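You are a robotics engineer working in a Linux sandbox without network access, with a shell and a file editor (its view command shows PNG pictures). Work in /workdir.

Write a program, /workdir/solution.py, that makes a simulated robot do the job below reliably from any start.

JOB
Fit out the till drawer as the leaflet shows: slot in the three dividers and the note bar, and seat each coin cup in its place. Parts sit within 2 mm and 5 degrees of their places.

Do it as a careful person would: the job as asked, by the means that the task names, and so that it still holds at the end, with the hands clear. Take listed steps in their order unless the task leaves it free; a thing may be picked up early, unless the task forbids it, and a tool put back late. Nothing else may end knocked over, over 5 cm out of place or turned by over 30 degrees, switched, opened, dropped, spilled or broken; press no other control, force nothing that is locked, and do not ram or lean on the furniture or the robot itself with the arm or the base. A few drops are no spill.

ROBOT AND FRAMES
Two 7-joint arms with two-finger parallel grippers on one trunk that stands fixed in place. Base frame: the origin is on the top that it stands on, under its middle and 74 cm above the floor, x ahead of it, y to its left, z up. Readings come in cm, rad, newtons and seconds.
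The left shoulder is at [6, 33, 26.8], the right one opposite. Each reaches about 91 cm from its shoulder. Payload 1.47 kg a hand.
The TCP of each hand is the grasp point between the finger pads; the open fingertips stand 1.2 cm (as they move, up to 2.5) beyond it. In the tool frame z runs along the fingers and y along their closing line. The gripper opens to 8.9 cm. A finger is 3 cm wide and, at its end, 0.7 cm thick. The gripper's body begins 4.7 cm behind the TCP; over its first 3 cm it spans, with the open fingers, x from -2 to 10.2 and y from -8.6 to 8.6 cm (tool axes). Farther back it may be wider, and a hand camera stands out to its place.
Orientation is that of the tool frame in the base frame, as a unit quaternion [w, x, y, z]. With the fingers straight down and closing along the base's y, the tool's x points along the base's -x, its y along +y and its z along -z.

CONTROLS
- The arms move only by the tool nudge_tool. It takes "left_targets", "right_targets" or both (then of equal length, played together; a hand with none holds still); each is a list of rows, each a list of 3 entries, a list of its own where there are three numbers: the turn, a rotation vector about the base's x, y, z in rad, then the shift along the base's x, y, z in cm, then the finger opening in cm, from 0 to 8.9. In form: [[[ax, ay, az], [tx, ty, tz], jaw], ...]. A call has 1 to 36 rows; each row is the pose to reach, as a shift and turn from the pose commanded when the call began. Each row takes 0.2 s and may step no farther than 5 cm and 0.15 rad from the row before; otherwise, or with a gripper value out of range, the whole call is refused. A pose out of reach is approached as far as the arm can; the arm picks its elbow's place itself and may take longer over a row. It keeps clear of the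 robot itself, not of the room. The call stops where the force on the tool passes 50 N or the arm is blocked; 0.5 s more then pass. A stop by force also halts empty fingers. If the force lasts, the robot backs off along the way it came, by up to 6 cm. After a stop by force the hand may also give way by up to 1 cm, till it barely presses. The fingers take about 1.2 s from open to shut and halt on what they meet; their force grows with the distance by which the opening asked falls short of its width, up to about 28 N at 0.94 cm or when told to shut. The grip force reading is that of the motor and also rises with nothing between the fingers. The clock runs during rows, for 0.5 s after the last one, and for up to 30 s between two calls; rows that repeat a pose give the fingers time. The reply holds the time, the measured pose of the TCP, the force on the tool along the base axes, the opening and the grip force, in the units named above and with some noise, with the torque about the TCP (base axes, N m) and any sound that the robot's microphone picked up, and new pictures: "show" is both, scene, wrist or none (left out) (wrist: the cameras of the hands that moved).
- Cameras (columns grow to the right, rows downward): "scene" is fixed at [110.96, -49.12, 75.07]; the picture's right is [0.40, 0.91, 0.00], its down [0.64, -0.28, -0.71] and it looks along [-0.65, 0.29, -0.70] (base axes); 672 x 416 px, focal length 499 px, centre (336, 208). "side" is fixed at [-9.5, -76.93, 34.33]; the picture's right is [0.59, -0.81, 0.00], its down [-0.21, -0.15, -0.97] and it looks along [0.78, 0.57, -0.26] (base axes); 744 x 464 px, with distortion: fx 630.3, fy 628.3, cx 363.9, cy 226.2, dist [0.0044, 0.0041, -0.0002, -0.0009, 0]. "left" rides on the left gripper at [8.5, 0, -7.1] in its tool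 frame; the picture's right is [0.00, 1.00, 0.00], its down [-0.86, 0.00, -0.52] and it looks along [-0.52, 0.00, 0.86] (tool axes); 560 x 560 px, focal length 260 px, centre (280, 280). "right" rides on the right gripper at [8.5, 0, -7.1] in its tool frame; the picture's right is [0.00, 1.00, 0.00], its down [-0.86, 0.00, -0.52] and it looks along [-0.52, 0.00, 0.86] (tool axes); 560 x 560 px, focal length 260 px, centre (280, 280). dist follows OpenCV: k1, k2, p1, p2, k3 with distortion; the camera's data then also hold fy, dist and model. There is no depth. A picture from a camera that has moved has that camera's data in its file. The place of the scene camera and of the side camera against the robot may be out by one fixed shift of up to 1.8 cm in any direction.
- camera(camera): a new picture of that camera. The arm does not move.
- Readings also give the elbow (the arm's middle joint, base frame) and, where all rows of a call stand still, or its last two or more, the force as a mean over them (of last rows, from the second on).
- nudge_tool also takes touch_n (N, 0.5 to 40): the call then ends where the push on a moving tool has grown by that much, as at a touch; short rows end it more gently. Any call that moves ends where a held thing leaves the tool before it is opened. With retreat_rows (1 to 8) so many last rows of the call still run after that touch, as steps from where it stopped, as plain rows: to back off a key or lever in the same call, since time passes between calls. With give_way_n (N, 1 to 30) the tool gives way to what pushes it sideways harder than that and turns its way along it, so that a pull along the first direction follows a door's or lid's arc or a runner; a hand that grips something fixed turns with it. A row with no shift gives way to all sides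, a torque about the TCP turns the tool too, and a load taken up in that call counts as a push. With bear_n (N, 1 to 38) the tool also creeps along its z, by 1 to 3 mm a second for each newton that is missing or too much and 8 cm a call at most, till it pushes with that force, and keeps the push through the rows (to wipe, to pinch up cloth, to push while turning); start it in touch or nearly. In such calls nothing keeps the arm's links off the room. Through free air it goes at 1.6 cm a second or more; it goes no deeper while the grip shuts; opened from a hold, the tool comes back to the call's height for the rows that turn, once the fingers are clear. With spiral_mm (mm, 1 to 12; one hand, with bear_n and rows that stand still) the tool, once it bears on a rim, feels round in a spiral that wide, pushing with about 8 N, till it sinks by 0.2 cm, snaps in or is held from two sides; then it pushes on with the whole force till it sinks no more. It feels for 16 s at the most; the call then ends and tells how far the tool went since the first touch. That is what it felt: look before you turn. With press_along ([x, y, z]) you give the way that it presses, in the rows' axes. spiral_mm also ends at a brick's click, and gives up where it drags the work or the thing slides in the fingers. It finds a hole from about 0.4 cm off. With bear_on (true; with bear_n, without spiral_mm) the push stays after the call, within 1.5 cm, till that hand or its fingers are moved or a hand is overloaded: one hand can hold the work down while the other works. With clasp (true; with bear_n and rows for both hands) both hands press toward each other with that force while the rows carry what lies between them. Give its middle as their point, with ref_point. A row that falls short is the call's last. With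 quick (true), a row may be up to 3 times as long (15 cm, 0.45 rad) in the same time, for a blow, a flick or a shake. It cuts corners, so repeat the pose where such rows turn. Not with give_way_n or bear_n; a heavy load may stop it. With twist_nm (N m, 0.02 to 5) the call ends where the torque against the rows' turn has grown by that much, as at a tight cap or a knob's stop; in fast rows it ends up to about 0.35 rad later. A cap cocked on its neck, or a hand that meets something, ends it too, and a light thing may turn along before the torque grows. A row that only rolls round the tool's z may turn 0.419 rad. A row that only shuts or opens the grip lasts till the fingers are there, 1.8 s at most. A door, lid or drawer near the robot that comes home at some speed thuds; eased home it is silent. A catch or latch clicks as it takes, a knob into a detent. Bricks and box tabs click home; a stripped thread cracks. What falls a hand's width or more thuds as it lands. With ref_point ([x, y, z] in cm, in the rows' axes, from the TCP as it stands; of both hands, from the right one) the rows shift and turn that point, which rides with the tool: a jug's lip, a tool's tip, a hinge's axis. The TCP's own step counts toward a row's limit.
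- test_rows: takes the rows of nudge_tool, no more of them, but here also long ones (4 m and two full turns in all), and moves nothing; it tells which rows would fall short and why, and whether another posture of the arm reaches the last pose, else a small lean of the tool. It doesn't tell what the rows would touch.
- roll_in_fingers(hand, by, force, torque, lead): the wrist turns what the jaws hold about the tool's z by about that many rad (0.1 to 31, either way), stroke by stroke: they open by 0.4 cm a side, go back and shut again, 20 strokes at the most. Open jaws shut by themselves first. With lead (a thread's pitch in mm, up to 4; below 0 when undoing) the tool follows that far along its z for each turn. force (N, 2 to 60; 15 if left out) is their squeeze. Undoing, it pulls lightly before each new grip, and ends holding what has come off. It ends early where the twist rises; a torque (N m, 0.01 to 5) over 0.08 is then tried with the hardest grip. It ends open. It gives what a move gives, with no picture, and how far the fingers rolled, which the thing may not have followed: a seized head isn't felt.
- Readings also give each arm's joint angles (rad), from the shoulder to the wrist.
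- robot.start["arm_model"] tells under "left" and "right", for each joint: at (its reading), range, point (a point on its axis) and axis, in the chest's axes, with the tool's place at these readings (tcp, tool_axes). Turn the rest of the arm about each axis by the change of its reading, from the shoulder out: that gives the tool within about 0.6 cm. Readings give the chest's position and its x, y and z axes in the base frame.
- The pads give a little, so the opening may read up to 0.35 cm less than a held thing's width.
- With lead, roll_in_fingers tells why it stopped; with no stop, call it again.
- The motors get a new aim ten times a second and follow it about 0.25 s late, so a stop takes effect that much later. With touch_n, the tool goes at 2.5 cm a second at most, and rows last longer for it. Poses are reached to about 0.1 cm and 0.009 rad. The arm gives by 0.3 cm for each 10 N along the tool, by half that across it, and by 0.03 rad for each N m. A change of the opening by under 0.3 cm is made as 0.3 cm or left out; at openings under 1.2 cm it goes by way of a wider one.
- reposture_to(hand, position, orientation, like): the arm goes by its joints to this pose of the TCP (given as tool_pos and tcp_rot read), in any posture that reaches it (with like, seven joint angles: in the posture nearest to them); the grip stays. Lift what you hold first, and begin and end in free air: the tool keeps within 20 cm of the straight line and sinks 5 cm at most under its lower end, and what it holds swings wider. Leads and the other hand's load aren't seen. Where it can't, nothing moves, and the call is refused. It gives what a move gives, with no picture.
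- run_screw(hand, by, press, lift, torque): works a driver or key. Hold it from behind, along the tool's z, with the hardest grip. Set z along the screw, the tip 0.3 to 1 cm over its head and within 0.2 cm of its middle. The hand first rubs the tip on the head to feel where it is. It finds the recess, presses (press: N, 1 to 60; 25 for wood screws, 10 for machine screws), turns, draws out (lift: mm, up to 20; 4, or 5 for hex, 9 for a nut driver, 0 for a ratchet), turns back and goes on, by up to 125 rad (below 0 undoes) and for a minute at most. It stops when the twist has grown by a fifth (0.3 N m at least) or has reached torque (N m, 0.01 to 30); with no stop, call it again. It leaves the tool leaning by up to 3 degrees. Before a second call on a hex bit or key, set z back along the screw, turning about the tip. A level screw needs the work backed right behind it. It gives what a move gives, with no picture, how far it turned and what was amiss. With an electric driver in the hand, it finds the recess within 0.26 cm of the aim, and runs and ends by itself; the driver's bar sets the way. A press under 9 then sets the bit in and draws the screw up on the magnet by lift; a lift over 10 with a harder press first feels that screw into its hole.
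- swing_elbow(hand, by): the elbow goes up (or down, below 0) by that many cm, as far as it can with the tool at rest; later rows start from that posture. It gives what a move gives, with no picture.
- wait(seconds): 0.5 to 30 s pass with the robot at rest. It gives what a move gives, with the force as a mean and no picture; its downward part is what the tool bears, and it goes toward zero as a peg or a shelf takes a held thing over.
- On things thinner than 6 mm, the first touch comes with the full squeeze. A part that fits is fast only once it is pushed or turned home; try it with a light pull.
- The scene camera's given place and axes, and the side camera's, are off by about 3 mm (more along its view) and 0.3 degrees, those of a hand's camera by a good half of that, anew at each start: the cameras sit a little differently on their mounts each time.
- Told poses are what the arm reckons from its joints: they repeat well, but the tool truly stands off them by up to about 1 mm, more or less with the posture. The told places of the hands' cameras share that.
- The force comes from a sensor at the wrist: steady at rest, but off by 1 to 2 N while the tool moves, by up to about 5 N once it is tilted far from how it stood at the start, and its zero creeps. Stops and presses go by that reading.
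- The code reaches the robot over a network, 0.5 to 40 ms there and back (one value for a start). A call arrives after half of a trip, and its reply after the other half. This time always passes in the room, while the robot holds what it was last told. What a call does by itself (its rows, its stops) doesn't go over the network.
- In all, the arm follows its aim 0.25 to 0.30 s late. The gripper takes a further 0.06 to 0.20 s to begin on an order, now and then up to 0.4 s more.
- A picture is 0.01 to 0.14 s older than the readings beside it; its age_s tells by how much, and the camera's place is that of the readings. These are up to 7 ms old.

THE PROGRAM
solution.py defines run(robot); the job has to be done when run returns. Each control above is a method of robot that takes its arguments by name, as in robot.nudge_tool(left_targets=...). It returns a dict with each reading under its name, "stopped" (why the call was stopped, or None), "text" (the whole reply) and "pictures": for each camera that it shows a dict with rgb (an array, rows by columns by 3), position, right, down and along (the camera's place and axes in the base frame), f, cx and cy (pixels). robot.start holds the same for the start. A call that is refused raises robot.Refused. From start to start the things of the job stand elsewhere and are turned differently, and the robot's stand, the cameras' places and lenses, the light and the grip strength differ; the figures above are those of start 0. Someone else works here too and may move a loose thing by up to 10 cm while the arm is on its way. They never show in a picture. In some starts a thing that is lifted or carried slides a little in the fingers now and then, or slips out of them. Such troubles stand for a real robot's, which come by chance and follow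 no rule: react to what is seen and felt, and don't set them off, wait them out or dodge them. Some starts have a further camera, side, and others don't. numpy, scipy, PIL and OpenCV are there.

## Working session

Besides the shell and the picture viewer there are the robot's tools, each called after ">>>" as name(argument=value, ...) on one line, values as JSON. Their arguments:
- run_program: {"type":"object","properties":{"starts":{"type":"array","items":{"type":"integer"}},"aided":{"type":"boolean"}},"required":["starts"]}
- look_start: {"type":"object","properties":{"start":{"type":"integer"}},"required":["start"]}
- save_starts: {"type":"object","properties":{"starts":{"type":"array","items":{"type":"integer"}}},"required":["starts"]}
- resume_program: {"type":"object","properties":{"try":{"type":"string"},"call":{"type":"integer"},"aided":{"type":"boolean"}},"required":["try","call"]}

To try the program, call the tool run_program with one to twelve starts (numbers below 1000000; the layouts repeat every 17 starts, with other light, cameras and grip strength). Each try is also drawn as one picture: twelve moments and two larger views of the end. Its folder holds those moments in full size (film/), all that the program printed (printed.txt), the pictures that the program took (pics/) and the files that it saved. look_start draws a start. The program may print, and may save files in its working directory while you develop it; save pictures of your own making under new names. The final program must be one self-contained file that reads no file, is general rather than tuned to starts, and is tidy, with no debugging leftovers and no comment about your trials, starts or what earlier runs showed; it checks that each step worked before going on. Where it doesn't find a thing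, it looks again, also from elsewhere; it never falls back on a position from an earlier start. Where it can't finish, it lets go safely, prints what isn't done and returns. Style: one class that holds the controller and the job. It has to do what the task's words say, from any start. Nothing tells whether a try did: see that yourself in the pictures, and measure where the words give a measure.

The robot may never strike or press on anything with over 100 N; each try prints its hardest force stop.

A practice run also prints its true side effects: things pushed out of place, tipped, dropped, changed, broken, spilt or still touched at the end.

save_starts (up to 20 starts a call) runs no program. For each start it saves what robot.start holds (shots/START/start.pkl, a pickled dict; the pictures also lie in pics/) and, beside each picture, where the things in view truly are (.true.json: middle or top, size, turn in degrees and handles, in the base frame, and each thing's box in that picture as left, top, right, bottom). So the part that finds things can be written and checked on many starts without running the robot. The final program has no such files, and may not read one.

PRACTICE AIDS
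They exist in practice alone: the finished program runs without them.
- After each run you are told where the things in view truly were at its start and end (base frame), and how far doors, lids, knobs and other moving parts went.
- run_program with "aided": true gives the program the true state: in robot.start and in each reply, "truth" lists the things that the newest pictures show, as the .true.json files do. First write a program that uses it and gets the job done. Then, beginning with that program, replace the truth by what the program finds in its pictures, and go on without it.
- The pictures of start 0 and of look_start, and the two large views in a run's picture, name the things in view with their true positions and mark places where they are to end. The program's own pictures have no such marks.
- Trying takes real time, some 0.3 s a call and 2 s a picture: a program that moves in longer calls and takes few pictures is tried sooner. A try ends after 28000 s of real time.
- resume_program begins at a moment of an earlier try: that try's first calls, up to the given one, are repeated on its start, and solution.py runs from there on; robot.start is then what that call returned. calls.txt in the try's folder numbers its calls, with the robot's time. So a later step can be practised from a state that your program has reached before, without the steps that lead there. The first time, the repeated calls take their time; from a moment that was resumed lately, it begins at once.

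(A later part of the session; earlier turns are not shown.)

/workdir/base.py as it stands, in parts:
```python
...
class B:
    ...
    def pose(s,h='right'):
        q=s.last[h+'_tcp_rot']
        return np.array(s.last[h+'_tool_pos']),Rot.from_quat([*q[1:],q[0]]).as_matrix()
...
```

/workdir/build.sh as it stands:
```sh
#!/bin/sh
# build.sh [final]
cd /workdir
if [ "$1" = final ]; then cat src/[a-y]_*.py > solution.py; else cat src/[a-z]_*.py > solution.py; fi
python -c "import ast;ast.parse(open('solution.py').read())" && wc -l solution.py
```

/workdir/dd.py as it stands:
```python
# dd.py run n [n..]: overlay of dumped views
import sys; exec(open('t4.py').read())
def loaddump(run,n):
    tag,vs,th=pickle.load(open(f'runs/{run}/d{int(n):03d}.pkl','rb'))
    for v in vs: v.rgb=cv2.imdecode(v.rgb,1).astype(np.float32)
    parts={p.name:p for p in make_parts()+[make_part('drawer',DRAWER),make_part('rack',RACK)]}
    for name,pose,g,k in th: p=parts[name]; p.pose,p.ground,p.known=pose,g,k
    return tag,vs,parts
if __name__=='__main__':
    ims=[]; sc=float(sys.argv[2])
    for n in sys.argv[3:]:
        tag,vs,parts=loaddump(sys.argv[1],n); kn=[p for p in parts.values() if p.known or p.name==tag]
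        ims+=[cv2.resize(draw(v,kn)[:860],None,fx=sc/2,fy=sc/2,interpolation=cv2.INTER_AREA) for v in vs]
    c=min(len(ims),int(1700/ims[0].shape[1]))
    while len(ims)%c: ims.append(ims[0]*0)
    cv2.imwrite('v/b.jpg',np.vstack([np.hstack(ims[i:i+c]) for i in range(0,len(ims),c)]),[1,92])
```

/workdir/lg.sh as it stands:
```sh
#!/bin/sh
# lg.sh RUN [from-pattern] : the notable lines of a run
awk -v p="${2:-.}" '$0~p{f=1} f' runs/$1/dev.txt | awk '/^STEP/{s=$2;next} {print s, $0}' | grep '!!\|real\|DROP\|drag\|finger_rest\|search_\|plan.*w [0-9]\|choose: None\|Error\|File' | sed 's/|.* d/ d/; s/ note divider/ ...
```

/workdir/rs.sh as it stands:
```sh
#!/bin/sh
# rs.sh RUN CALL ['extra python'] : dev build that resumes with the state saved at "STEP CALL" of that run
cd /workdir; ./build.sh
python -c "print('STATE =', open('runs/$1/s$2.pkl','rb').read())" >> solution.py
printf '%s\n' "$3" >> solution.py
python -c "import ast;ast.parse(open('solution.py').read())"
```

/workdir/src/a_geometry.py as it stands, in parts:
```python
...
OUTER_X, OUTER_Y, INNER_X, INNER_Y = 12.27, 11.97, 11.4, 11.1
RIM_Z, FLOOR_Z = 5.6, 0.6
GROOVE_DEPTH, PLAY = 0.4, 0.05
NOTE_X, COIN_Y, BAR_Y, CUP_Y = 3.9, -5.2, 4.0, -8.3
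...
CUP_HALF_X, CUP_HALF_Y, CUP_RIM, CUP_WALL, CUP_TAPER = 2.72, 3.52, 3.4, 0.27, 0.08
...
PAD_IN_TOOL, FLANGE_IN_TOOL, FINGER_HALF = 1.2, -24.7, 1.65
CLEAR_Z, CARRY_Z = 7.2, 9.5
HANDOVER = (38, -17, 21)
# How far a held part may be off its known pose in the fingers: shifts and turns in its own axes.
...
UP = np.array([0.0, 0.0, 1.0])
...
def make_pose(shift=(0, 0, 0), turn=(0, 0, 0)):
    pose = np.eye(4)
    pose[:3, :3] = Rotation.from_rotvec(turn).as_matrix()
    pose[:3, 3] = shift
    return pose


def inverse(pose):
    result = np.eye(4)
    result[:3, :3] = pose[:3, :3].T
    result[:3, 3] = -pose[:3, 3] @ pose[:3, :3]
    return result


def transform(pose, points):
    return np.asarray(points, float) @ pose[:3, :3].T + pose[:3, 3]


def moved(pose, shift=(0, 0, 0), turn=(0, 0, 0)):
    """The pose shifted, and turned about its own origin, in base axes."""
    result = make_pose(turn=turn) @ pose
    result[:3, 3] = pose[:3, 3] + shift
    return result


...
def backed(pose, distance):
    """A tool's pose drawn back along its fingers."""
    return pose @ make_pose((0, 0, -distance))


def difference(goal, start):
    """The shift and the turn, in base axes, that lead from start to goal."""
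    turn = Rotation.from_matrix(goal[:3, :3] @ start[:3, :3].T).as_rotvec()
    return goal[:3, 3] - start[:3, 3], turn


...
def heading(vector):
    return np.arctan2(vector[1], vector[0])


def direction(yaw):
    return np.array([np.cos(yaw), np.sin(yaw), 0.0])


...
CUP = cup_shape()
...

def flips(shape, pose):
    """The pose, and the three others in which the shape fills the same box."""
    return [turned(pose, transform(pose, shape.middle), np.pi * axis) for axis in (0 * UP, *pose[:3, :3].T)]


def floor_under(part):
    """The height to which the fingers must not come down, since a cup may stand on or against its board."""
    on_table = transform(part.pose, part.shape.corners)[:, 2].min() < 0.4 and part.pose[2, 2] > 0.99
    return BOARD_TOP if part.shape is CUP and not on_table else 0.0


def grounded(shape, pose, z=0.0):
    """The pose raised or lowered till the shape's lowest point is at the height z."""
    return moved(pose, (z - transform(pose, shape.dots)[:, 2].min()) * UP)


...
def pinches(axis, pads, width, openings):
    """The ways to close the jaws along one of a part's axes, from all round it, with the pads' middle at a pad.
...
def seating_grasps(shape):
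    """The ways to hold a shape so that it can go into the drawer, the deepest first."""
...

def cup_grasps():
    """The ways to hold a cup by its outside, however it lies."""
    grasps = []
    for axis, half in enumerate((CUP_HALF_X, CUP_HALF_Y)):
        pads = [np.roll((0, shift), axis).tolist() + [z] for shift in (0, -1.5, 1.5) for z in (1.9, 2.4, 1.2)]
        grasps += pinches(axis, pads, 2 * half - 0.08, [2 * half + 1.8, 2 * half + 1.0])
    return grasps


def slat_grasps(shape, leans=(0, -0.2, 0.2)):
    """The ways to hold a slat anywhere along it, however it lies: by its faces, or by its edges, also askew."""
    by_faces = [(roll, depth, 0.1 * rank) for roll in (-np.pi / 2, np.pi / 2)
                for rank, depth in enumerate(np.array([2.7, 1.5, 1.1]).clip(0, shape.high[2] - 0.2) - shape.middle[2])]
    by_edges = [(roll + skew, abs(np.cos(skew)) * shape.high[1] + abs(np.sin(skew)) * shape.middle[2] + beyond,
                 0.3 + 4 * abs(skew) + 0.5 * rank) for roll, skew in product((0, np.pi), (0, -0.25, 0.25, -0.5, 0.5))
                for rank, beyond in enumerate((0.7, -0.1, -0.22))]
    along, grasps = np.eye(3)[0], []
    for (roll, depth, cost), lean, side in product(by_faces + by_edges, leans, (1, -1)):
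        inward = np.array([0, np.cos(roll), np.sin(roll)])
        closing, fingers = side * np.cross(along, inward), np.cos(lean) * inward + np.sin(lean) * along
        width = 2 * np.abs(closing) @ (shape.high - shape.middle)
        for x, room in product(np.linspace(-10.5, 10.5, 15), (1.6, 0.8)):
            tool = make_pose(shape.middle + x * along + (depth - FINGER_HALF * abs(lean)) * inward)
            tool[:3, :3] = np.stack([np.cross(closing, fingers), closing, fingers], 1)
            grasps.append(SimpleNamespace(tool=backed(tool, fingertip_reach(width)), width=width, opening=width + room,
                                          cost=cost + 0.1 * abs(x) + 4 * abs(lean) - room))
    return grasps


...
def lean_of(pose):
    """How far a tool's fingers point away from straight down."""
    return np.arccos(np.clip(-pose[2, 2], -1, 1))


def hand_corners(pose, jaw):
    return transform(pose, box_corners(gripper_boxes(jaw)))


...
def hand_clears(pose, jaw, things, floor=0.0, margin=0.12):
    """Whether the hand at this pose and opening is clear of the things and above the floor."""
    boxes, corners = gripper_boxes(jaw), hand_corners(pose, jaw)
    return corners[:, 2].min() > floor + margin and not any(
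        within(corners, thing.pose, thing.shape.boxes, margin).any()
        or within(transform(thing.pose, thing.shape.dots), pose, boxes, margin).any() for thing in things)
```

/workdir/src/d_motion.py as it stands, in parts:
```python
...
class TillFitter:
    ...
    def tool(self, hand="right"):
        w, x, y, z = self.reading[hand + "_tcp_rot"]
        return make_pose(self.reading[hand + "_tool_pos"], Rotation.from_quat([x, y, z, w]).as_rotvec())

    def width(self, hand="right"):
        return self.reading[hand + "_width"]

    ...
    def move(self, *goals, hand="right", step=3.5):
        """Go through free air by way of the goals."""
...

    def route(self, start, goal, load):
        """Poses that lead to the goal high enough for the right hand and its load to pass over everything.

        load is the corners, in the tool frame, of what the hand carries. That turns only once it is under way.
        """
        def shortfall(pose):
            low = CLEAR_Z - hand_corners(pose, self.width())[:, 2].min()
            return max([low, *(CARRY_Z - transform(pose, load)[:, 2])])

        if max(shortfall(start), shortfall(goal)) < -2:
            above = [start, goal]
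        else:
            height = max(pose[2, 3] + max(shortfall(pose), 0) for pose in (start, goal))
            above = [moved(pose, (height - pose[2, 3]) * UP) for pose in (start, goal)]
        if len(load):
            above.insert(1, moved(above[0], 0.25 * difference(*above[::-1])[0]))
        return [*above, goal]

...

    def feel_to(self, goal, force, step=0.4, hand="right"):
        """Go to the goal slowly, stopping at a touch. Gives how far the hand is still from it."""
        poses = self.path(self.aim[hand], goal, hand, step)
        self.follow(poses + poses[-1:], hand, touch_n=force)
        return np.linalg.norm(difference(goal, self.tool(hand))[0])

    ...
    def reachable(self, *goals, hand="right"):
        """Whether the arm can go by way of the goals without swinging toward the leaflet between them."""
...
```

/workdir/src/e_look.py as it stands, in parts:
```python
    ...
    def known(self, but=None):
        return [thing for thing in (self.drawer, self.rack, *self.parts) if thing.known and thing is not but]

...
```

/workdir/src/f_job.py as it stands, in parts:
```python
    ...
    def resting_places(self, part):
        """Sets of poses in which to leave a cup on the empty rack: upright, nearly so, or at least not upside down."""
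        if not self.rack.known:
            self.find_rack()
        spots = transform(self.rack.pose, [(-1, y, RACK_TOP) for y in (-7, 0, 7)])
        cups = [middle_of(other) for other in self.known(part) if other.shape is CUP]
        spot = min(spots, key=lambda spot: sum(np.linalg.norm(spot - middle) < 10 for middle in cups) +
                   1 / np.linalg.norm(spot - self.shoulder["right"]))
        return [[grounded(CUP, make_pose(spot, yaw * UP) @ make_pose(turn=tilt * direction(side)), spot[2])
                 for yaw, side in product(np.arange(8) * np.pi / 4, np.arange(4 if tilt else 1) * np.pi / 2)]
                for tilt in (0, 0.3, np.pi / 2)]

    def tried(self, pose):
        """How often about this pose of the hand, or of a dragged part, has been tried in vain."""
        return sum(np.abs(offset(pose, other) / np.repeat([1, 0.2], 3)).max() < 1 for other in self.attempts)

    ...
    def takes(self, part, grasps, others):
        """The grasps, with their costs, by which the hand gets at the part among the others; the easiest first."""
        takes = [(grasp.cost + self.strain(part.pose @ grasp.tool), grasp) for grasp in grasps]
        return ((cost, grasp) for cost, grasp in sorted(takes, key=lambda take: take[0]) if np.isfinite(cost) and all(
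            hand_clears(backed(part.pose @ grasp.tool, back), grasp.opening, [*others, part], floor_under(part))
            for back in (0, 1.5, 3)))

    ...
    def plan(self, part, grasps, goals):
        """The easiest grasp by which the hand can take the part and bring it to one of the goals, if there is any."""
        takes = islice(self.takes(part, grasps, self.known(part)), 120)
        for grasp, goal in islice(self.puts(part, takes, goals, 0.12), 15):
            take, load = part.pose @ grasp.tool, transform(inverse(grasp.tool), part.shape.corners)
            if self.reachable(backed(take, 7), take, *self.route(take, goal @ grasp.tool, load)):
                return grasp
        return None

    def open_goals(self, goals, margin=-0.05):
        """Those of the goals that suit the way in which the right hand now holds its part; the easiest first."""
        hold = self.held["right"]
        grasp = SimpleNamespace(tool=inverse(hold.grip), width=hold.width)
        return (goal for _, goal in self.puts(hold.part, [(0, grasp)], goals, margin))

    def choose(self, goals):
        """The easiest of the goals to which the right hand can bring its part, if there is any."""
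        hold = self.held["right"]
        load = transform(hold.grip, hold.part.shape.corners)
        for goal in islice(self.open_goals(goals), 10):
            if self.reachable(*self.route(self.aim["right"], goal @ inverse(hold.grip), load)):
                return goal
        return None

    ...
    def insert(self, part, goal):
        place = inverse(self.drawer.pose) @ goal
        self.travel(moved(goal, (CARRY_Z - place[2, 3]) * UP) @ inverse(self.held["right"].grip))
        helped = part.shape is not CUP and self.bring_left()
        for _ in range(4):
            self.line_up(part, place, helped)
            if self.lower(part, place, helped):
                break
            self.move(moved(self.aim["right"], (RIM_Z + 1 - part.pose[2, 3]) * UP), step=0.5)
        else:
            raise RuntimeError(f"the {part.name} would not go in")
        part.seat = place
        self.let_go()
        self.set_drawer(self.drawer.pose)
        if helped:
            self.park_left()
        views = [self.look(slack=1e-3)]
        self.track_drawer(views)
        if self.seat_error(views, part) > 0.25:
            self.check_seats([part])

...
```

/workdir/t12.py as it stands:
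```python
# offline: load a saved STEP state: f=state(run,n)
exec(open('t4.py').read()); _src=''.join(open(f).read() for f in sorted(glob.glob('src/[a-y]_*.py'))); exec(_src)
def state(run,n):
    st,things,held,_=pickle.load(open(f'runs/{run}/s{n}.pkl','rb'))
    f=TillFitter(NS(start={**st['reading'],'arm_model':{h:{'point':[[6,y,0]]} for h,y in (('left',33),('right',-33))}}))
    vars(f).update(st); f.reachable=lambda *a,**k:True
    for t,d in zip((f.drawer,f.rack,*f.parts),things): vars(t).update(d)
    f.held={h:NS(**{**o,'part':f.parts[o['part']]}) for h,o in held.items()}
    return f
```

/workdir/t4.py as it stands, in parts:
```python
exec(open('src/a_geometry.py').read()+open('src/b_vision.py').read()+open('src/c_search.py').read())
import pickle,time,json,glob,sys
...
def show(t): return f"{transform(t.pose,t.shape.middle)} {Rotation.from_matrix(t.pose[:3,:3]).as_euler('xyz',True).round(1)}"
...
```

View /workdir/v/b.jpg

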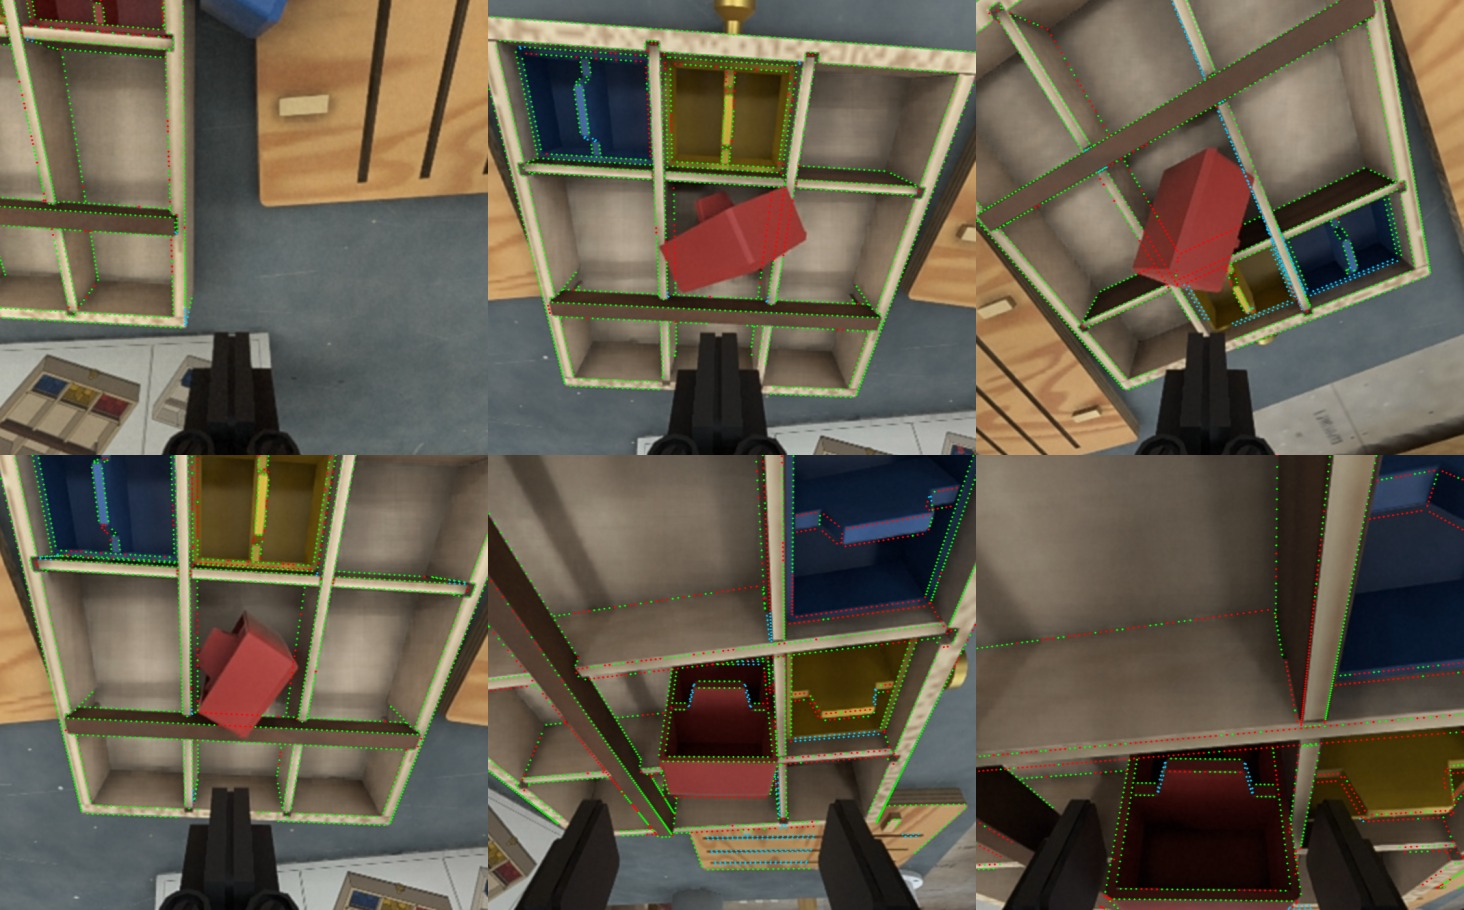

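```bash
cd /workdir; python - <<'EOF'
p='src/a_geometry.py'; s=open(p).read()
old=s[s.index("def cup_grasps():"):s.index("def slat_grasps(")]
new='''def cup_grasps():
    """The ways to hold a cup by its outside, however it lies: by two walls, or between rim and bottom."""
    grasps = []
    for axis, half in enumerate((CUP_HALF_X, CUP_HALF_Y)):
        pads = [np.roll((0, shift), axis).tolist() + [z] for shift in (0, -1.5, 1.5) for z in (1.9, 2.4, 1.2)]
        grasps += pinches(axis, pads, 2 * half - 0.08, [2 * half + 1.8, 2 * half + 1.0])
    for x, y in product((0, -1.8, 1.8), (-2.5, 2.5, -2.9, 2.9)):
        grasps += [grasp for grasp in pinches(2, [(x, y, CUP_RIM / 2)], CUP_RIM, [CUP_RIM + 1.8, CUP_RIM + 1.0])
                   if np.dot(grasp.tool[:2, 2], (x, y)) < -0.5 * np.hypot(x, y)]
    return grasps


'''
s=s.replace(old,new); open(p,'w').write(s)
p='src/f_job.py'; s=open(p).read()
s=s.replace('''            hand_clears(backed(part.pose @ grasp.tool, back), grasp.opening, [*others, part], floor_under(part))
            for back in (0, 1.5, 3)))''','''            hand_clears(backed(part.pose @ grasp.tool, back), jaw, [*others, part], floor_under(part))
            for back, jaw in ((0, grasp.opening), (0, grasp.width + 0.5), (1.5, grasp.opening), (3, grasp.opening))))''')
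old=s[s.index("        return [[grounded(CUP, make_pose(spot"):s.index("    def tried(")]
new='''        sets = [[grounded(CUP, make_pose(spot, yaw * UP) @ make_pose(turn=tilt * direction(side)), spot[2])
                 for yaw, side in product(np.arange(8) * np.pi / 4, np.arange(4 if tilt else 1) * np.pi / 2)]
                for tilt in (0, 0.3, np.pi / 2)]
        outward = direction(heading(spot - self.shoulder["right"]))
        return [*sets[:2], [pose for pose in sets[2] if pose[:3, 2] @ outward > 0.3]]

'''
s=s.replace(old,new)
s=s.replace('''"""Sets of poses in which to leave a cup on the empty rack: upright, nearly so, or at least not upside down."""''','''"""Sets of poses in which to leave a cup on the empty rack: upright, nearly so, or open toward the hand's room."""''')
s=s.replace('''            if self.reachable(backed(take, 7), take, *self.route(take, goal @ grasp.tool, load)):''','''            way = self.route(self.aim["right"], backed(take, 7)) + self.route(take, goal @ grasp.tool, load)
            if self.reachable(*way[:3], take, *way[3:]):''')
open(p,'w').write(s)
p='src/d_motion.py'; s=open(p).read()
old=s[s.index("    def route(self"):s.index("    def feel_to(")]
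new='''    def route(self, start, goal, load=np.zeros((0, 3))):
        """Poses that lead to the goal high enough for the right hand and its load to pass over everything.

        load is the corners, in the tool frame, of what the hand carries. That turns only once it is under way.
        """
        def raised(pose):
            lifts = [0, CLEAR_Z - hand_corners(pose, self.width())[:, 2].min(), *(CARRY_Z - transform(pose, load)[:, 2])]
            return moved(pose, max(lifts) * UP)

        first, last = raised(start), raised(goal)
        under_way = [raised(moved(first, 0.25 * difference(last, first)[0]))] if len(load) else []
        return [first, *under_way, last, goal]

    def load(self):
        hold = self.held.get("right")
        return transform(hold.grip, hold.part.shape.corners) if hold else np.zeros((0, 3))

    def travel(self, goal):
        self.move(*self.route(self.aim["right"], goal, self.load()))

'''
s=s.replace(old,new).replace("def route(self, start, goal, load=np.zeros((0, 3))):","def route(self, start, goal, load):"); open(p,'w').write(s)
p='src/f_job.py'; s=open(p).read()
s=s.replace('''            way = self.route(self.aim["right"], backed(take, 7)) + self.route(take, goal @ grasp.tool, load)
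            if self.reachable(*way[:3], take, *way[3:]):''','''            fetch = self.route(self.aim["right"], backed(take, 7), self.load())
            if self.reachable(*fetch, take, *self.route(take, goal @ grasp.tool, load)):''')
s=s.replace('''        hold = self.held["right"]
        load = transform(hold.grip, hold.part.shape.corners)
        for goal in islice(self.open_goals(goals), 10):
            if self.reachable(*self.route(self.aim["right"], goal @ inverse(hold.grip), load)):''','''        for goal in islice(self.open_goals(goals), 10):
            if self.reachable(*self.route(self.aim["right"], goal @ inverse(self.held["right"].grip), self.load())):''')
open(p,'w').write(s)
EOF
./build.sh; python - <<'EOF'
exec(open('t12.py').read())
print(len(cup_grasps()))
for n in (238,264,316,552):
    f=state('022_start10',n); p=f.parts[4]; f.rack.pose=make_pose((29.4,-21.3,0),-.14*UP); f.rack.known=True; t0=time.time()
    r=[f.plan(p,cup_grasps()+seating_grasps(CUP),g) for g in f.resting_places(p)]
    print(n,show(p),[None if g is None else (g.tool[:3,3].round(1),g.width,round(lean_of(p.pose@g.tool),2)) for g in r],round(time.time()-t0))
EOF
python t8.py | awk '{print $1,$6,$7,$8}' | tr '\n' ';'
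```

```text
1722 solution.py
5648
238 [ 55.54 -16.82   5.83] [118.6 -48.8   4.1] [None, None, (array([2.9, 3. , 1.7]), 3.4, np.float64(0.41))] 7
264 [ 55.72 -16.49   5.79] [115.4 -53.3   8.6] [None, None, (array([2.9, 2.8, 1.7]), 3.4, np.float64(0.39))] 6
316 [ 56.37 -16.01   5.16] [ 81.2 -44.5  63.2] [None, None, (array([1.8, 3.7, 1.7]), 3.4, np.float64(0.79))] 7
552 [ 54.95 -16.61   4.16] [90.4 -0.6 77.7] [None, None, (array([0. , 3.7, 1.7]), 3.4, np.float64(0.01))] 7
0 -1/4.5/0.6 0/3.9/-0.1 STAGE0.3w5.4;1 STAGE0.5w5.4 0/3.9/-0.2t -0/3.9/0.1;2 1/4.5/-0.6 -0/3.9/0.0t STAGE0.3w5.4;3 -0/3.9/0.2t 0/3.9/-0.1 1/4.5/-0.6t;4 -1/4.5/0.6 STAGE0.3w5.4 -0/3.9/0.2;5 -0/3.8/0.3 0/3.9/-0.2 0/3.9/-0.2;6 1/4.5/-0.6 0/3.9/-0.1 0/3.8/-0.3;7 -0/3.9/0.2 -0/3.9/0.2 -0/3.9/0.2;9 -0/3.9/0.1 0/3.9/-0.1 -1/4.5/0.6;10 1/4.5/-0.6t -0/3.9/0.0t -1/4.5/0.6;11 STAGE0.7w5.4t -0/3.9/0.0t STAGE0.2w5.4;12 STAGE0.6w5.4 0/3.9/-0.2 -0/3.9/0.1;13 STAGE0.7w5.4 -0/3.9/0.0 1/4.6/-0.5;14 1/4.6/-0.5 -0/3.9/0.0t STAGE0.5w5.4;15 STAGE0.9w7.0t 0/3.9/-0.2 0/3.9/-0.1;16 0/3.8/-0.3 -0/3.8/0.3 -0/3.9/0.1;
```

```bash
cd /workdir; python - <<'EOF'
p='src/d_motion.py'; s=open(p).read()
old=s[s.index("        def raised(pose):"):s.index("        first, last = raised")]
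new='''        held = [hold.part for hold in self.held.values()]
        top = max([FITTED_TOP, *(top_of(thing) for thing in self.known() if not any(thing is part for part in held))])

        def raised(pose):
            lifts = [0, top + 1.1 - hand_corners(pose, self.width())[:, 2].min(), *(top + 3.4 - transform(pose, load)[:, 2])]
            return moved(pose, max(lifts) * UP)

'''
s=s.replace(old,new); open(p,'w').write(s)
p='src/a_geometry.py'; s=open(p).read()
s=s.replace("CLEAR_Z, CARRY_Z = 7.2, 9.5\n","").replace("RIM_Z, FLOOR_Z = 5.6, 0.6\n","RIM_Z, FLOOR_Z, FITTED_TOP = 5.6, 0.6, 6.1\n")
s=s.replace('''def flips(shape, pose):''','''def top_of(thing):
    return transform(thing.pose, thing.shape.dots)[:, 2].max()


def flips(shape, pose):''')
open(p,'w').write(s)
p='src/f_job.py'; s=open(p).read()
s=s.replace("(CARRY_Z - place[2, 3])","(FITTED_TOP + 3.4 - place[2, 3])"); open(p,'w').write(s)
EOF
grep -n "CARRY_Z\|CLEAR_Z" src/*.py; ./rs.sh 022_start10 238 'CHANCE=[0]*7'
```

```text
1728 solution.py
```

>>> resume_program(try="022_start10", call=238)

```text
start 10: the program ran to its end; ended at 514 s after 78 calls; force stops 0; side effects: none; picture: runs/023_start10/film.png
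truly, at the start (base frame, cm): till drawer middle [55.9, -15.5, 2.8], turned -3.0 degrees; walnut coin divider middle [27.2, -21.0, 2.9], turned 82.0 degrees; birch note divider middle [23.0, -20.4, 2.9], turned 82.0 degrees; birch note divider middle [31.5, -21.6, 2.9], turned -98.0 degrees; walnut note bar middle [35.8, -22.3, 3.5], turned 82.0 degrees; red coin cup middle [83.7, -11.9, 3.1], turned 96.0 degrees; yellow coin cup middle [71.3, -35.9, 3.2], turned -161.0 degrees; blue coin cup middle [80.3, -22.1, 3.6], turned -137.0 degrees; coin cup board middle [77.2, -22.1, 0.6], turned 5.0 degrees; till drawer leaflet middle [43.5, 17.4, 13.3], turned 7.0 degrees; divider parts board middle [29.4, -21.3, 1.3], turned -8.0 degrees
truly, at the end (base frame, cm): till drawer middle [55.9, -15.5, 2.8], turned -3.0 degrees; walnut coin divider middle [55.7, -19.7, 2.9], turned -3.0 degrees; birch note divider middle [52.1, -14.3, 2.9], turned 87.0 degrees; birch note divider middle [59.9, -14.7, 2.9], turned 87.0 degrees; walnut note bar middle [56.1, -10.5, 5.2], turned -3.0 degrees; red coin cup middle [47.8, -22.4, 3.0], turned -3.0 degrees; yellow coin cup middle [55.6, -22.8, 3.0], turned 177.0 degrees; blue coin cup middle [63.3, -23.3, 3.0], turned 177.0 degrees; coin cup board middle [77.2, -22.1, 0.6], turned 6.0 degrees; till drawer leaflet middle [43.5, 17.4, 13.3], turned 7.0 degrees; divider parts board middle [29.4, -21.3, 1.3], turned -8.0 degrees
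```

```bash
cd /workdir; cp -r src src_ctx5a; ./build.sh; echo 'CHANCE=[.35,.3,.3,.35,.35,.35,.35];SEED=3;EARLY=0.35' >> solution.py
```

```text
1728 solution.py
```

>>> run_program(starts=[0,1,6,12,15,25])

```text
start 0: the program ran to its end; ended at 2273 s after 801 calls; force stops 0; side effects: none; picture: runs/024_start0/film.png
truly, at the start (base frame, cm): till drawer middle [54.9, -18.0, 2.8], turned -1.0 degrees; walnut coin divider middle [27.0, -21.8, 2.9], turned 96.0 degrees; birch note divider middle [22.7, -22.2, 2.9], turned 96.0 degrees; birch note divider middle [31.3, -21.3, 2.9], turned -84.0 degrees; walnut note bar middle [35.7, -20.8, 3.5], turned 96.0 degrees; red coin cup middle [82.4, -12.1, 3.6], turned -40.0 degrees; yellow coin cup middle [75.1, -31.6, 3.6], turned 71.0 degrees; blue coin cup middle [77.8, -21.0, 3.6], turned 1.0 degrees; till drawer leaflet middle [55.3, 13.0, 13.3], turned -3.0 degrees; divider parts board middle [29.2, -21.5, 1.3], turned 6.0 degrees
truly, at the end (base frame, cm): till drawer middle [55.0, -18.0, 2.8], turned -1.0 degrees; walnut coin divider middle [55.0, -22.2, 2.9], turned -1.0 degrees; birch note divider middle [22.7, -22.2, 2.9], turned 96.0 degrees; birch note divider middle [35.4, -20.2, 4.7], turned -90.0 degrees; walnut note bar middle [35.6, -20.8, 3.5], turned 96.0 degrees; red coin cup middle [82.4, -12.1, 3.6], turned -40.0 degrees; yellow coin cup middle [75.1, -31.6, 3.6], turned 71.0 degrees; blue coin cup middle [77.8, -21.0, 3.6], turned 1.0 degrees; till drawer leaflet middle [55.3, 13.0, 13.3], turned -3.0 degrees; coin cup board middle [77.8, -21.0, 0.6], turned 1.0 degrees; divider parts board middle [29.2, -21.5, 1.3], turned 6.0 degrees
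the first note divider slipped out of the fingers
the note bar is nowhere to be seen
the note bar is nowhere to be seen
the note bar is nowhere to be seen
the note bar is nowhere to be seen
the note bar is nowhere to be seen
the note bar is nowhere to be seen
the note bar is nowhere to be seen
the note bar is nowhere to be seen
the note bar is nowhere to be seen
Not done: first note divider, second note divider, note bar, red cup, yellow cup, blue cup

start 1: the program ran to its end; ended at 407 s after 258 calls; force stops 0; side effects: none; picture: runs/024_start1/film.png
truly, at the start (base frame, cm): till drawer middle [54.5, -15.0, 2.8], turned 0.0 degrees; walnut coin divider middle [27.0, -23.1, 2.9], turned 98.0 degrees; birch note divider middle [22.8, -23.7, 2.9], turned 98.0 degrees; birch note divider middle [31.3, -22.5, 2.9], turned -82.0 degrees; walnut note bar middle [35.7, -21.9, 3.5], turned 98.0 degrees; red coin cup middle [79.1, -9.2, 3.6], turned -167.0 degrees; yellow coin cup middle [77.1, -37.3, 3.1], turned 9.0 degrees; blue coin cup middle [73.3, -22.5, 3.6], turned -21.0 degrees; till drawer leaflet middle [59.0, 14.1, 13.3], turned -10.0 degrees; divider parts board middle [29.2, -22.8, 1.3], turned 8.0 degrees
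truly, at the end (base frame, cm): till drawer middle [54.6, -15.0, 2.8], turned 0.0 degrees; walnut coin divider middle [54.6, -19.2, 2.9], turned 0.0 degrees; birch note divider middle [58.5, -14.0, 2.9], turned 90.0 degrees; birch note divider middle [50.7, -14.0, 2.9], turned 90.0 degrees; walnut note bar middle [54.6, -10.0, 5.2], turned 180.0 degrees; red coin cup middle [46.8, -22.3, 3.0], turned 0.0 degrees; yellow coin cup middle [54.6, -22.3, 3.0], turned 0.0 degrees; blue coin cup middle [62.4, -22.3, 3.0], turned 180.0 degrees; coin cup board middle [76.6, -22.1, 0.6], turned 6.0 degrees; till drawer leaflet middle [59.0, 14.1, 13.3], turned -10.0 degrees; divider parts board middle [29.2, -22.8, 1.3], turned 8.0 degrees; counter door blank middle [36.5, -5.8, -20.1], turned 0.0 degrees; cabinet bottom panel middle [72.5, -5.8, -20.1], turned 0.0 degrees
the note bar slipped out of the fingers

start 6: the program ran to its end; ended at 805 s after 442 calls; force stops 0; side effects: none; picture: runs/024_start6/film.png
truly, at the start (base frame, cm): till drawer middle [55.9, -16.1, 2.8], turned 6.0 degrees; walnut coin divider middle [27.4, -23.4, 2.9], turned 87.0 degrees; birch note divider middle [23.1, -23.2, 2.9], turned 87.0 degrees; birch note divider middle [31.7, -23.7, 2.9], turned -93.0 degrees; walnut note bar middle [36.0, -23.9, 3.5], turned 87.0 degrees; red coin cup middle [82.9, -10.5, 3.6], turned 72.0 degrees; yellow coin cup middle [76.7, -35.2, 3.6], turned 174.0 degrees; blue coin cup middle [76.8, -19.9, 3.6], turned 88.0 degrees; till drawer leaflet middle [61.4, 13.2, 13.3], turned -1.0 degrees; divider parts board middle [29.6, -23.6, 1.3], turned -3.0 degrees
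truly, at the end (base frame, cm): till drawer middle [55.9, -16.2, 2.8], turned 6.0 degrees; walnut coin divider middle [56.4, -20.3, 2.9], turned -174.0 degrees; birch note divider middle [52.0, -15.6, 2.9], turned 96.0 degrees; birch note divider middle [59.7, -14.7, 2.9], turned 96.0 degrees; walnut note bar middle [55.4, -11.2, 5.2], turned -174.0 degrees; red coin cup middle [49.0, -24.3, 3.0], turned 6.0 degrees; yellow coin cup middle [56.8, -23.4, 3.0], turned 6.0 degrees; blue coin cup middle [64.5, -22.6, 3.0], turned -174.0 degrees; till drawer leaflet middle [61.4, 13.2, 13.3], turned -1.0 degrees; coin cup board middle [77.8, -22.6, 0.6], turned -1.0 degrees; divider parts board middle [29.3, -23.5, 1.3], turned -4.0 degrees
the first note divider slipped out of the fingers
the first note divider slipped out of the fingers
the yellow cup slipped out of the fingers
the yellow cup slipped out of the fingers
the yellow cup slipped out of the fingers

start 12: the program ran to its end; ended at 1004 s after 717 calls; force stops 0; side effects: none; picture: runs/024_start12/film.png
truly, at the start (base frame, cm): till drawer middle [54.8, -14.5, 2.8], turned -177.0 degrees; walnut coin divider middle [26.3, -22.5, 2.9], turned 85.0 degrees; birch note divider middle [22.0, -22.2, 2.9], turned 85.0 degrees; birch note divider middle [30.6, -22.9, 2.9], turned -95.0 degrees; walnut note bar middle [35.0, -23.2, 3.5], turned 85.0 degrees; red coin cup middle [82.8, -14.5, 3.6], turned -164.0 degrees; yellow coin cup middle [75.5, -35.8, 3.6], turned 128.0 degrees; blue coin cup middle [74.3, -24.8, 3.6], turned -66.0 degrees; coin cup board middle [77.6, -22.7, 0.6], turned 0.0 degrees; till drawer leaflet middle [51.5, 13.8, 13.3], turned -7.0 degrees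; divider parts board middle [28.5, -22.7, 1.3], turned -5.0 degrees
truly, at the end (base frame, cm): till drawer middle [53.8, -14.7, 2.8], turned -177.0 degrees; walnut coin divider middle [53.6, -10.5, 2.9], turned -177.0 degrees; birch note divider middle [57.8, -15.5, 2.9], turned -87.0 degrees; birch note divider middle [50.0, -15.9, 2.9], turned -87.0 degrees; walnut note bar middle [54.1, -19.7, 5.2], turned -177.0 degrees; red coin cup middle [61.3, -6.9, 3.0], turned -177.0 degrees; yellow coin cup middle [53.5, -7.4, 3.0], turned -177.0 degrees; blue coin cup middle [45.7, -7.8, 3.0], turned 3.0 degrees; till drawer leaflet middle [51.5, 13.8, 13.3], turned -7.0 degrees; coin cup board middle [77.6, -22.7, 0.6], turned 0.0 degrees; divider parts board middle [28.4, -22.7, 1.3], turned -5.0 degrees
the coin divider slipped out of the fingers
the first note divider slipped out of the fingers
the first note divider would not go in
the first note divider would not go in
the first note divider would not go in
the first note divider would not go in
the yellow cup slipped out of the fingers
the blue cup slipped out of the fingers
the red cup is not where it was

start 15: the program ran to its end; ended at 1235 s after 641 calls; force stops 0; side effects: none; picture: runs/024_start15/film.png
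truly, at the start (base frame, cm): till drawer middle [53.1, -18.9, 2.8], turned -91.0 degrees; walnut coin divider middle [25.8, -24.7, 2.9], turned 92.0 degrees; birch note divider middle [21.5, -24.8, 2.9], turned 92.0 degrees; birch note divider middle [30.1, -24.5, 2.9], turned -88.0 degrees; walnut note bar middle [34.5, -24.3, 3.5], turned 92.0 degrees; red coin cup middle [82.7, -8.2, 3.2], turned -25.0 degrees; yellow coin cup middle [76.9, -34.1, 3.6], turned 119.0 degrees; blue coin cup middle [73.8, -23.5, 3.6], turned 81.0 degrees; till drawer leaflet middle [53.4, 14.6, 13.3], turned -13.0 degrees; coin cup board middle [77.4, -22.8, 0.6], turned 3.0 degrees; divider parts board middle [28.0, -24.6, 1.3], turned 2.0 degrees
truly, at the end (base frame, cm): till drawer middle [48.7, -18.5, 2.8], turned -91.0 degrees; walnut coin divider middle [44.5, -18.5, 2.9], turned 89.0 degrees; birch note divider middle [49.7, -22.4, 2.9], turned -1.0 degrees; birch note divider middle [49.7, -14.6, 2.9], turned -1.0 degrees; walnut note bar middle [53.7, -18.6, 5.2], turned 89.0 degrees; red coin cup middle [41.5, -10.6, 3.0], turned 89.0 degrees; yellow coin cup middle [41.4, -18.4, 3.0], turned -90.0 degrees; blue coin cup middle [41.4, -26.3, 3.0], turned 89.0 degrees; divider parts board middle [27.9, -24.6, 1.3], turned 2.0 degrees; till drawer leaflet middle [53.4, 14.6, 13.3], turned -13.0 degrees; coin cup board middle [77.4, -22.8, 0.6], turned 3.0 degrees; counter door blank middle [36.5, -5.8, -20.1], turned 0.0 degrees
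the second note divider slipped out of the fingers
the second note divider can't be made out in the fingers
the second note divider would not go in
the yellow cup slipped out of the fingers
the red cup slipped out of the fingers

start 25: the program ran to its end; ended at 416 s after 269 calls; force stops 0; side effects: none; picture: runs/024_start25/film.png
truly, at the start (base frame, cm): till drawer middle [50.5, -16.9, 2.8], turned 1.0 degrees; walnut coin divider middle [21.3, -22.8, 2.9], turned 89.0 degrees; birch note divider middle [17.0, -22.8, 2.9], turned 89.0 degrees; birch note divider middle [25.6, -22.9, 2.9], turned -91.0 degrees; walnut note bar middle [30.0, -22.9, 3.5], turned 89.0 degrees; red coin cup middle [73.7, -15.3, 3.6], turned -8.0 degrees; yellow coin cup middle [67.1, -36.1, 3.6], turned 0.0 degrees; blue coin cup middle [72.6, -27.4, 3.6], turned -177.0 degrees; coin cup board middle [72.4, -24.2, 0.6], turned -8.0 degrees; till drawer leaflet middle [38.6, 16.3, 13.3], turned -3.0 degrees; divider parts board middle [23.5, -22.8, 1.3], turned -1.0 degrees
truly, at the end (base frame, cm): till drawer middle [50.5, -16.9, 2.8], turned 1.0 degrees; walnut coin divider middle [50.6, -21.1, 2.9], turned -179.0 degrees; birch note divider middle [54.4, -15.8, 2.9], turned 91.0 degrees; birch note divider middle [46.6, -15.9, 2.9], turned 91.0 degrees; walnut note bar middle [50.5, -11.9, 5.2], turned -179.0 degrees; red coin cup middle [42.9, -24.3, 3.0], turned 1.0 degrees; yellow coin cup middle [50.8, -24.2, 3.0], turned 1.0 degrees; blue coin cup middle [58.5, -24.0, 3.0], turned 1.0 degrees; till drawer leaflet middle [38.6, 16.3, 13.3], turned -3.0 degrees; coin cup board middle [72.4, -24.2, 0.6], turned -8.0 degrees; divider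 parts board middle [23.5, -22.8, 1.3], turned -1.0 degrees
the note bar slipped out of the fingers
the red cup is not where it was
the red cup slipped out of the fingers
```

```bash
cd /workdir; ./lg.sh 024_start15 DROP | grep -v "search_.* 0\.[0-6]" | head -24; echo; awk '/DROP second/{f=1} f' runs/024_start15/dev.txt | grep -B22 -m1 "!! measure" | grep -v STEP | cut -c1-165
```

```text
 DROP second note at row 4 of 20
 [131] !! nudge: the second note slipped out of the fingers  d17
98 [160] search_slat: second note (28, -21) 0.98 [ 28.09 -24.7    2.03] [-89.7  -0.1  92.2] d18
101 [160] plan: second note tool [ 9.  -2.1  2.2] z [0. 1. 0.] w 4.5/6.1
122 [217] plan: second note tool [-0.1  0.   4.2] z [ 0.1  0.  -1. ] w 0.6/2.4
135 [244] !! measure_held: the second note can't be made out in the fingers  d25
146 [306] !! insert: the second note would not go in  d39
237 [364] plan: note bar tool [-0.   0.   2.2] z [ 0.  0. -1.] w 1.2/3.0
265 [407] search_cup: red cup (77, -22) 0.91 [82.73 -8.25  3.23] [-0.  22.3 65.3]
269 [415] plan: yellow cup tool [-0.2  0.   3.9] z [ 0.2   0.   -0.98] w 0.5/1.9
279 DROP yellow cup at row 10 of 15
279 [432] !! nudge: the yellow cup slipped out of the fingers  d56
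305 [479] plan: blue cup tool [0.1 0.  3.9] z [-0.1  0.  -1. ] w 0.5/1.9
326 [515] plan: red cup tool [-2.6  0.   2.4] z [ 0.92  0.   -0.38] w 7.0/8.8
339 [542] choose: None
339 [542] choose: None
339 DROP red cup at row 14 of 22
339 [548] !! nudge: the red cup slipped out of the fingers  d68
349 [568] search_cup: red cup (28, -21) 0.87 [ 44.85 -16.41   7.62] [  5.4  -1.2 102.5]
349 [578] search_cup: red cup (45, -16) 0.94 [ 44.76 -16.44   7.79] [  5.7  -1.4 103. ] d69
359 [613] search_cup: yellow cup (54, -19) 0.83 [ 53.63 -18.51   4.66] [ 42.6  -0.6 179.1] d71
373 [613] plan: red cup tool [-0.   0.   3.9] z [ 0.  0. -1.] w 0.5/1.9
395 [655] finger_rest: [-4.   0.1  0. ] [ 53.6 -18.5   7.9]
395 [682] drag: yellow cup F [-0.6, 0.3, 0.1]

[173] confirm: second note divider [ 28.12 -24.75   1.97] [-90.3  -0.2  92.2] 0.94 d19
[178] feel_to: short 0.04 F [-0.7, 0.4, -0.2] T [-0.06, -0.1, 0.0] w 6.09 
[178] confirm: second note divider [ 28.16 -24.77   1.94] [-90.3  -0.1  92.3] 0.83 d20
[180] set_jaw: right 0.0 -> 4.49 F [1.3, 1.6, 1.0] [-0.8, -0.3, 0.4]
[190] travel: [ 41. -25.  18.] [ 0.  -0.1 -0.1  2.4  0.6  1.2  0.9] roll 1.5
[198] confirm: second note divider [ 38.03 -17.08  20.99] [-89.9  34.6 -71.1] 0.62 d21
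[204] feel_to: short 0.06 F [-0.6, 0.3, -0.6] T [-0.06, -0.09, -0.03] w 4.49 
[204] confirm: second note divider [ 38.03 -17.08  20.98] [-89.9  34.6 -71.1] 0.65 d22
[207] set_jaw: left 0.0 -> 0.61 F [-0.6, 0.5, -0.5] [-0.8, -0.3, 0.1]
[208] set_jaw: right 5.7 -> 5.68 F [-1.0, 0.0, -0.1] [-1.0, 0.0, 0.2]
[217] plan: second note divider tool [-0.1  0.   4.2] z [ 0.1  0.  -1. ] w 0.6/2.4
[219] confirm: second note divider [ 38.08 -16.97  20.89] [ -1.8  33.8 -71.1] 0.92 d23
[224] feel_to: short 0.06 F [-0.3, -0.2, 0.1] T [0.0, -0.05, -0.02] w 2.41 
[224] confirm: second note divider [ 37.89 -16.62  19.41] [ -1.9  37.7 -71.4] 0.48 d24
[228] set_jaw: right 0.0 -> 0.61 F [-0.8, 0.1, 0.0] [-0.5, 0.0, 0.5]
[229] set_jaw: left 1.8 -> 1.8 F [-0.3, -0.2, -0.1] [-0.9, 0.2, 0.3]
[237] choose: [ 54.  -22.7   0.6]
[242] travel: [ 53. -23.  15.] [ 0.1  0.   0.1  2.3 -0.1  0.7  0.3] roll 0.2
[244] bring_left: True [45.19 -3.72 25.34] apart 20.0
[244] !! measure_held: the second note divider can't be made out in the fingers | None w 0.61 [ 53.18 -22.69  15.02] [0.126, 0.04, 0.101, 2.283, -0.073, 0.654, 0.295
```

```bash
cd /workdir; grep -A60 -m1 "!! measure" runs/024_start15/dev.txt | grep "measure_held\|feel_to\|!!" | cut -c1-165 | head -22; python dd.py 024_start15 0.75 23 24 26
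```

```text
[244] !! measure_held: the second note divider can't be made out in the fingers | None w 0.61 [ 53.18 -22.69  15.02] [0.126, 0.04, 0.101, 2.283, -0.073, 0.654, 0.295
[261] measure_held: d26 off [ 4.46  0.63 96.18] [ -1.4 -55.6   5.1] ag 0.49 0.96 0.54 0.87 grip [ 1.13 -0.01  4.5 ]
[267] feel_to: short 0.03 F [-0.2, 0.1, -0.6] T [-0.03, -0.02, 0.0] w 0.61 
[267] measure_held: d27 off [ 0.3   0.03 54.39] [ 2.8 -2.3 -0.6] ag 0.62 0.96 0.51 0.84 grip [ 1.15 -0.01  4.46]
[270] feel_to: short 0.04 F [-0.2, 0.0, -0.6] T [0.0, -0.02, 0.0] w 0.61 
[272] feel_to: short 0.33 F [1.0, -0.2, 3.6] T [-0.01, 0.29, 0.02] w 0.61 
[272] measure_held: d28 off [-2.13  0.07 43.37] [ 4.2 53.4  3. ] ag 0.70 0.97 0.62 0.84 grip [ 0.76 -0.    4.49]
[274] measure_held: d29 off [-3.58  0.31 58.01] [ 3.4 50.1  1.5] ag 0.57 0.96 0.56 0.85 grip [ 0.77 -0.01  4.43]
[278] feel_to: short 0.05 F [-0.2, 0.0, -0.5] T [-0.01, -0.03, 0.0] w 0.61 
[278] measure_held: d30 off [-0.27 -0.04 53.88] [-6.2  5.2  0. ] ag 0.67 0.97 0.57 0.85 grip [0.79 0.   4.42]
[281] feel_to: short 0.02 F [-0.6, 0.1, -0.6] T [-0.02, -0.09, 0.0] w 0.61 
[282] feel_to: short 0.25 F [0.7, -0.2, 3.1] T [-0.03, 0.38, 0.03] w 0.61 
[282] measure_held: d31 off [ 0.07 -0.05 43.97] [ 4.6 45.2  2.3] ag 0.73 0.97 0.61 0.85 grip [ 0.76 -0.01  4.35]
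[284] measure_held: d32 off [-0.93  0.36 59.85] [ 6.4 21.2 -0.5] ag 0.64 0.97 0.44 0.86 grip [ 0.75 -0.02  4.24]
[288] feel_to: short 0.25 F [-0.1, -0.1, -0.5] T [0.0, -0.02, 0.0] w 0.61 
[288] measure_held: d33 off [-0.75 -0.07 50.1 ] [-8.  17.3  1.3] ag 0.74 0.97 0.60 0.83 grip [ 0.75 -0.01  4.43]
[290] feel_to: short 0.19 F [-0.1, 0.1, -0.5] T [-0.03, -0.01, 0.0] w 0.61 
[290] measure_held: d34 off [-0.42 -0.62 52.56] [-1.6 -9.7  2.3] ag 0.73 0.97 0.64 0.83 grip [ 0.77 -0.01  4.43]
[291] feel_to: short 0.18 F [0.0, 0.1, -0.6] T [-0.03, -0.01, 0.0] w 0.61 
[293] feel_to: short 0.18 F [0.8, -1.4, 3.2] T [-0.04, 0.36, 0.14] w 0.61 
[293] measure_held: d35 off [ 0.27 -0.6  42.41] [-1.4 62.  -1.7] ag 0.73 0.97 0.57 0.84 grip [0.73 0.   4.39]
[295] measure_held: d36 off [-1.3   0.   57.84] [-0.8 59.8 -6.8] ag 0.72 0.97 0.55 0.84 grip [ 0.69 -0.02  4.43]
```

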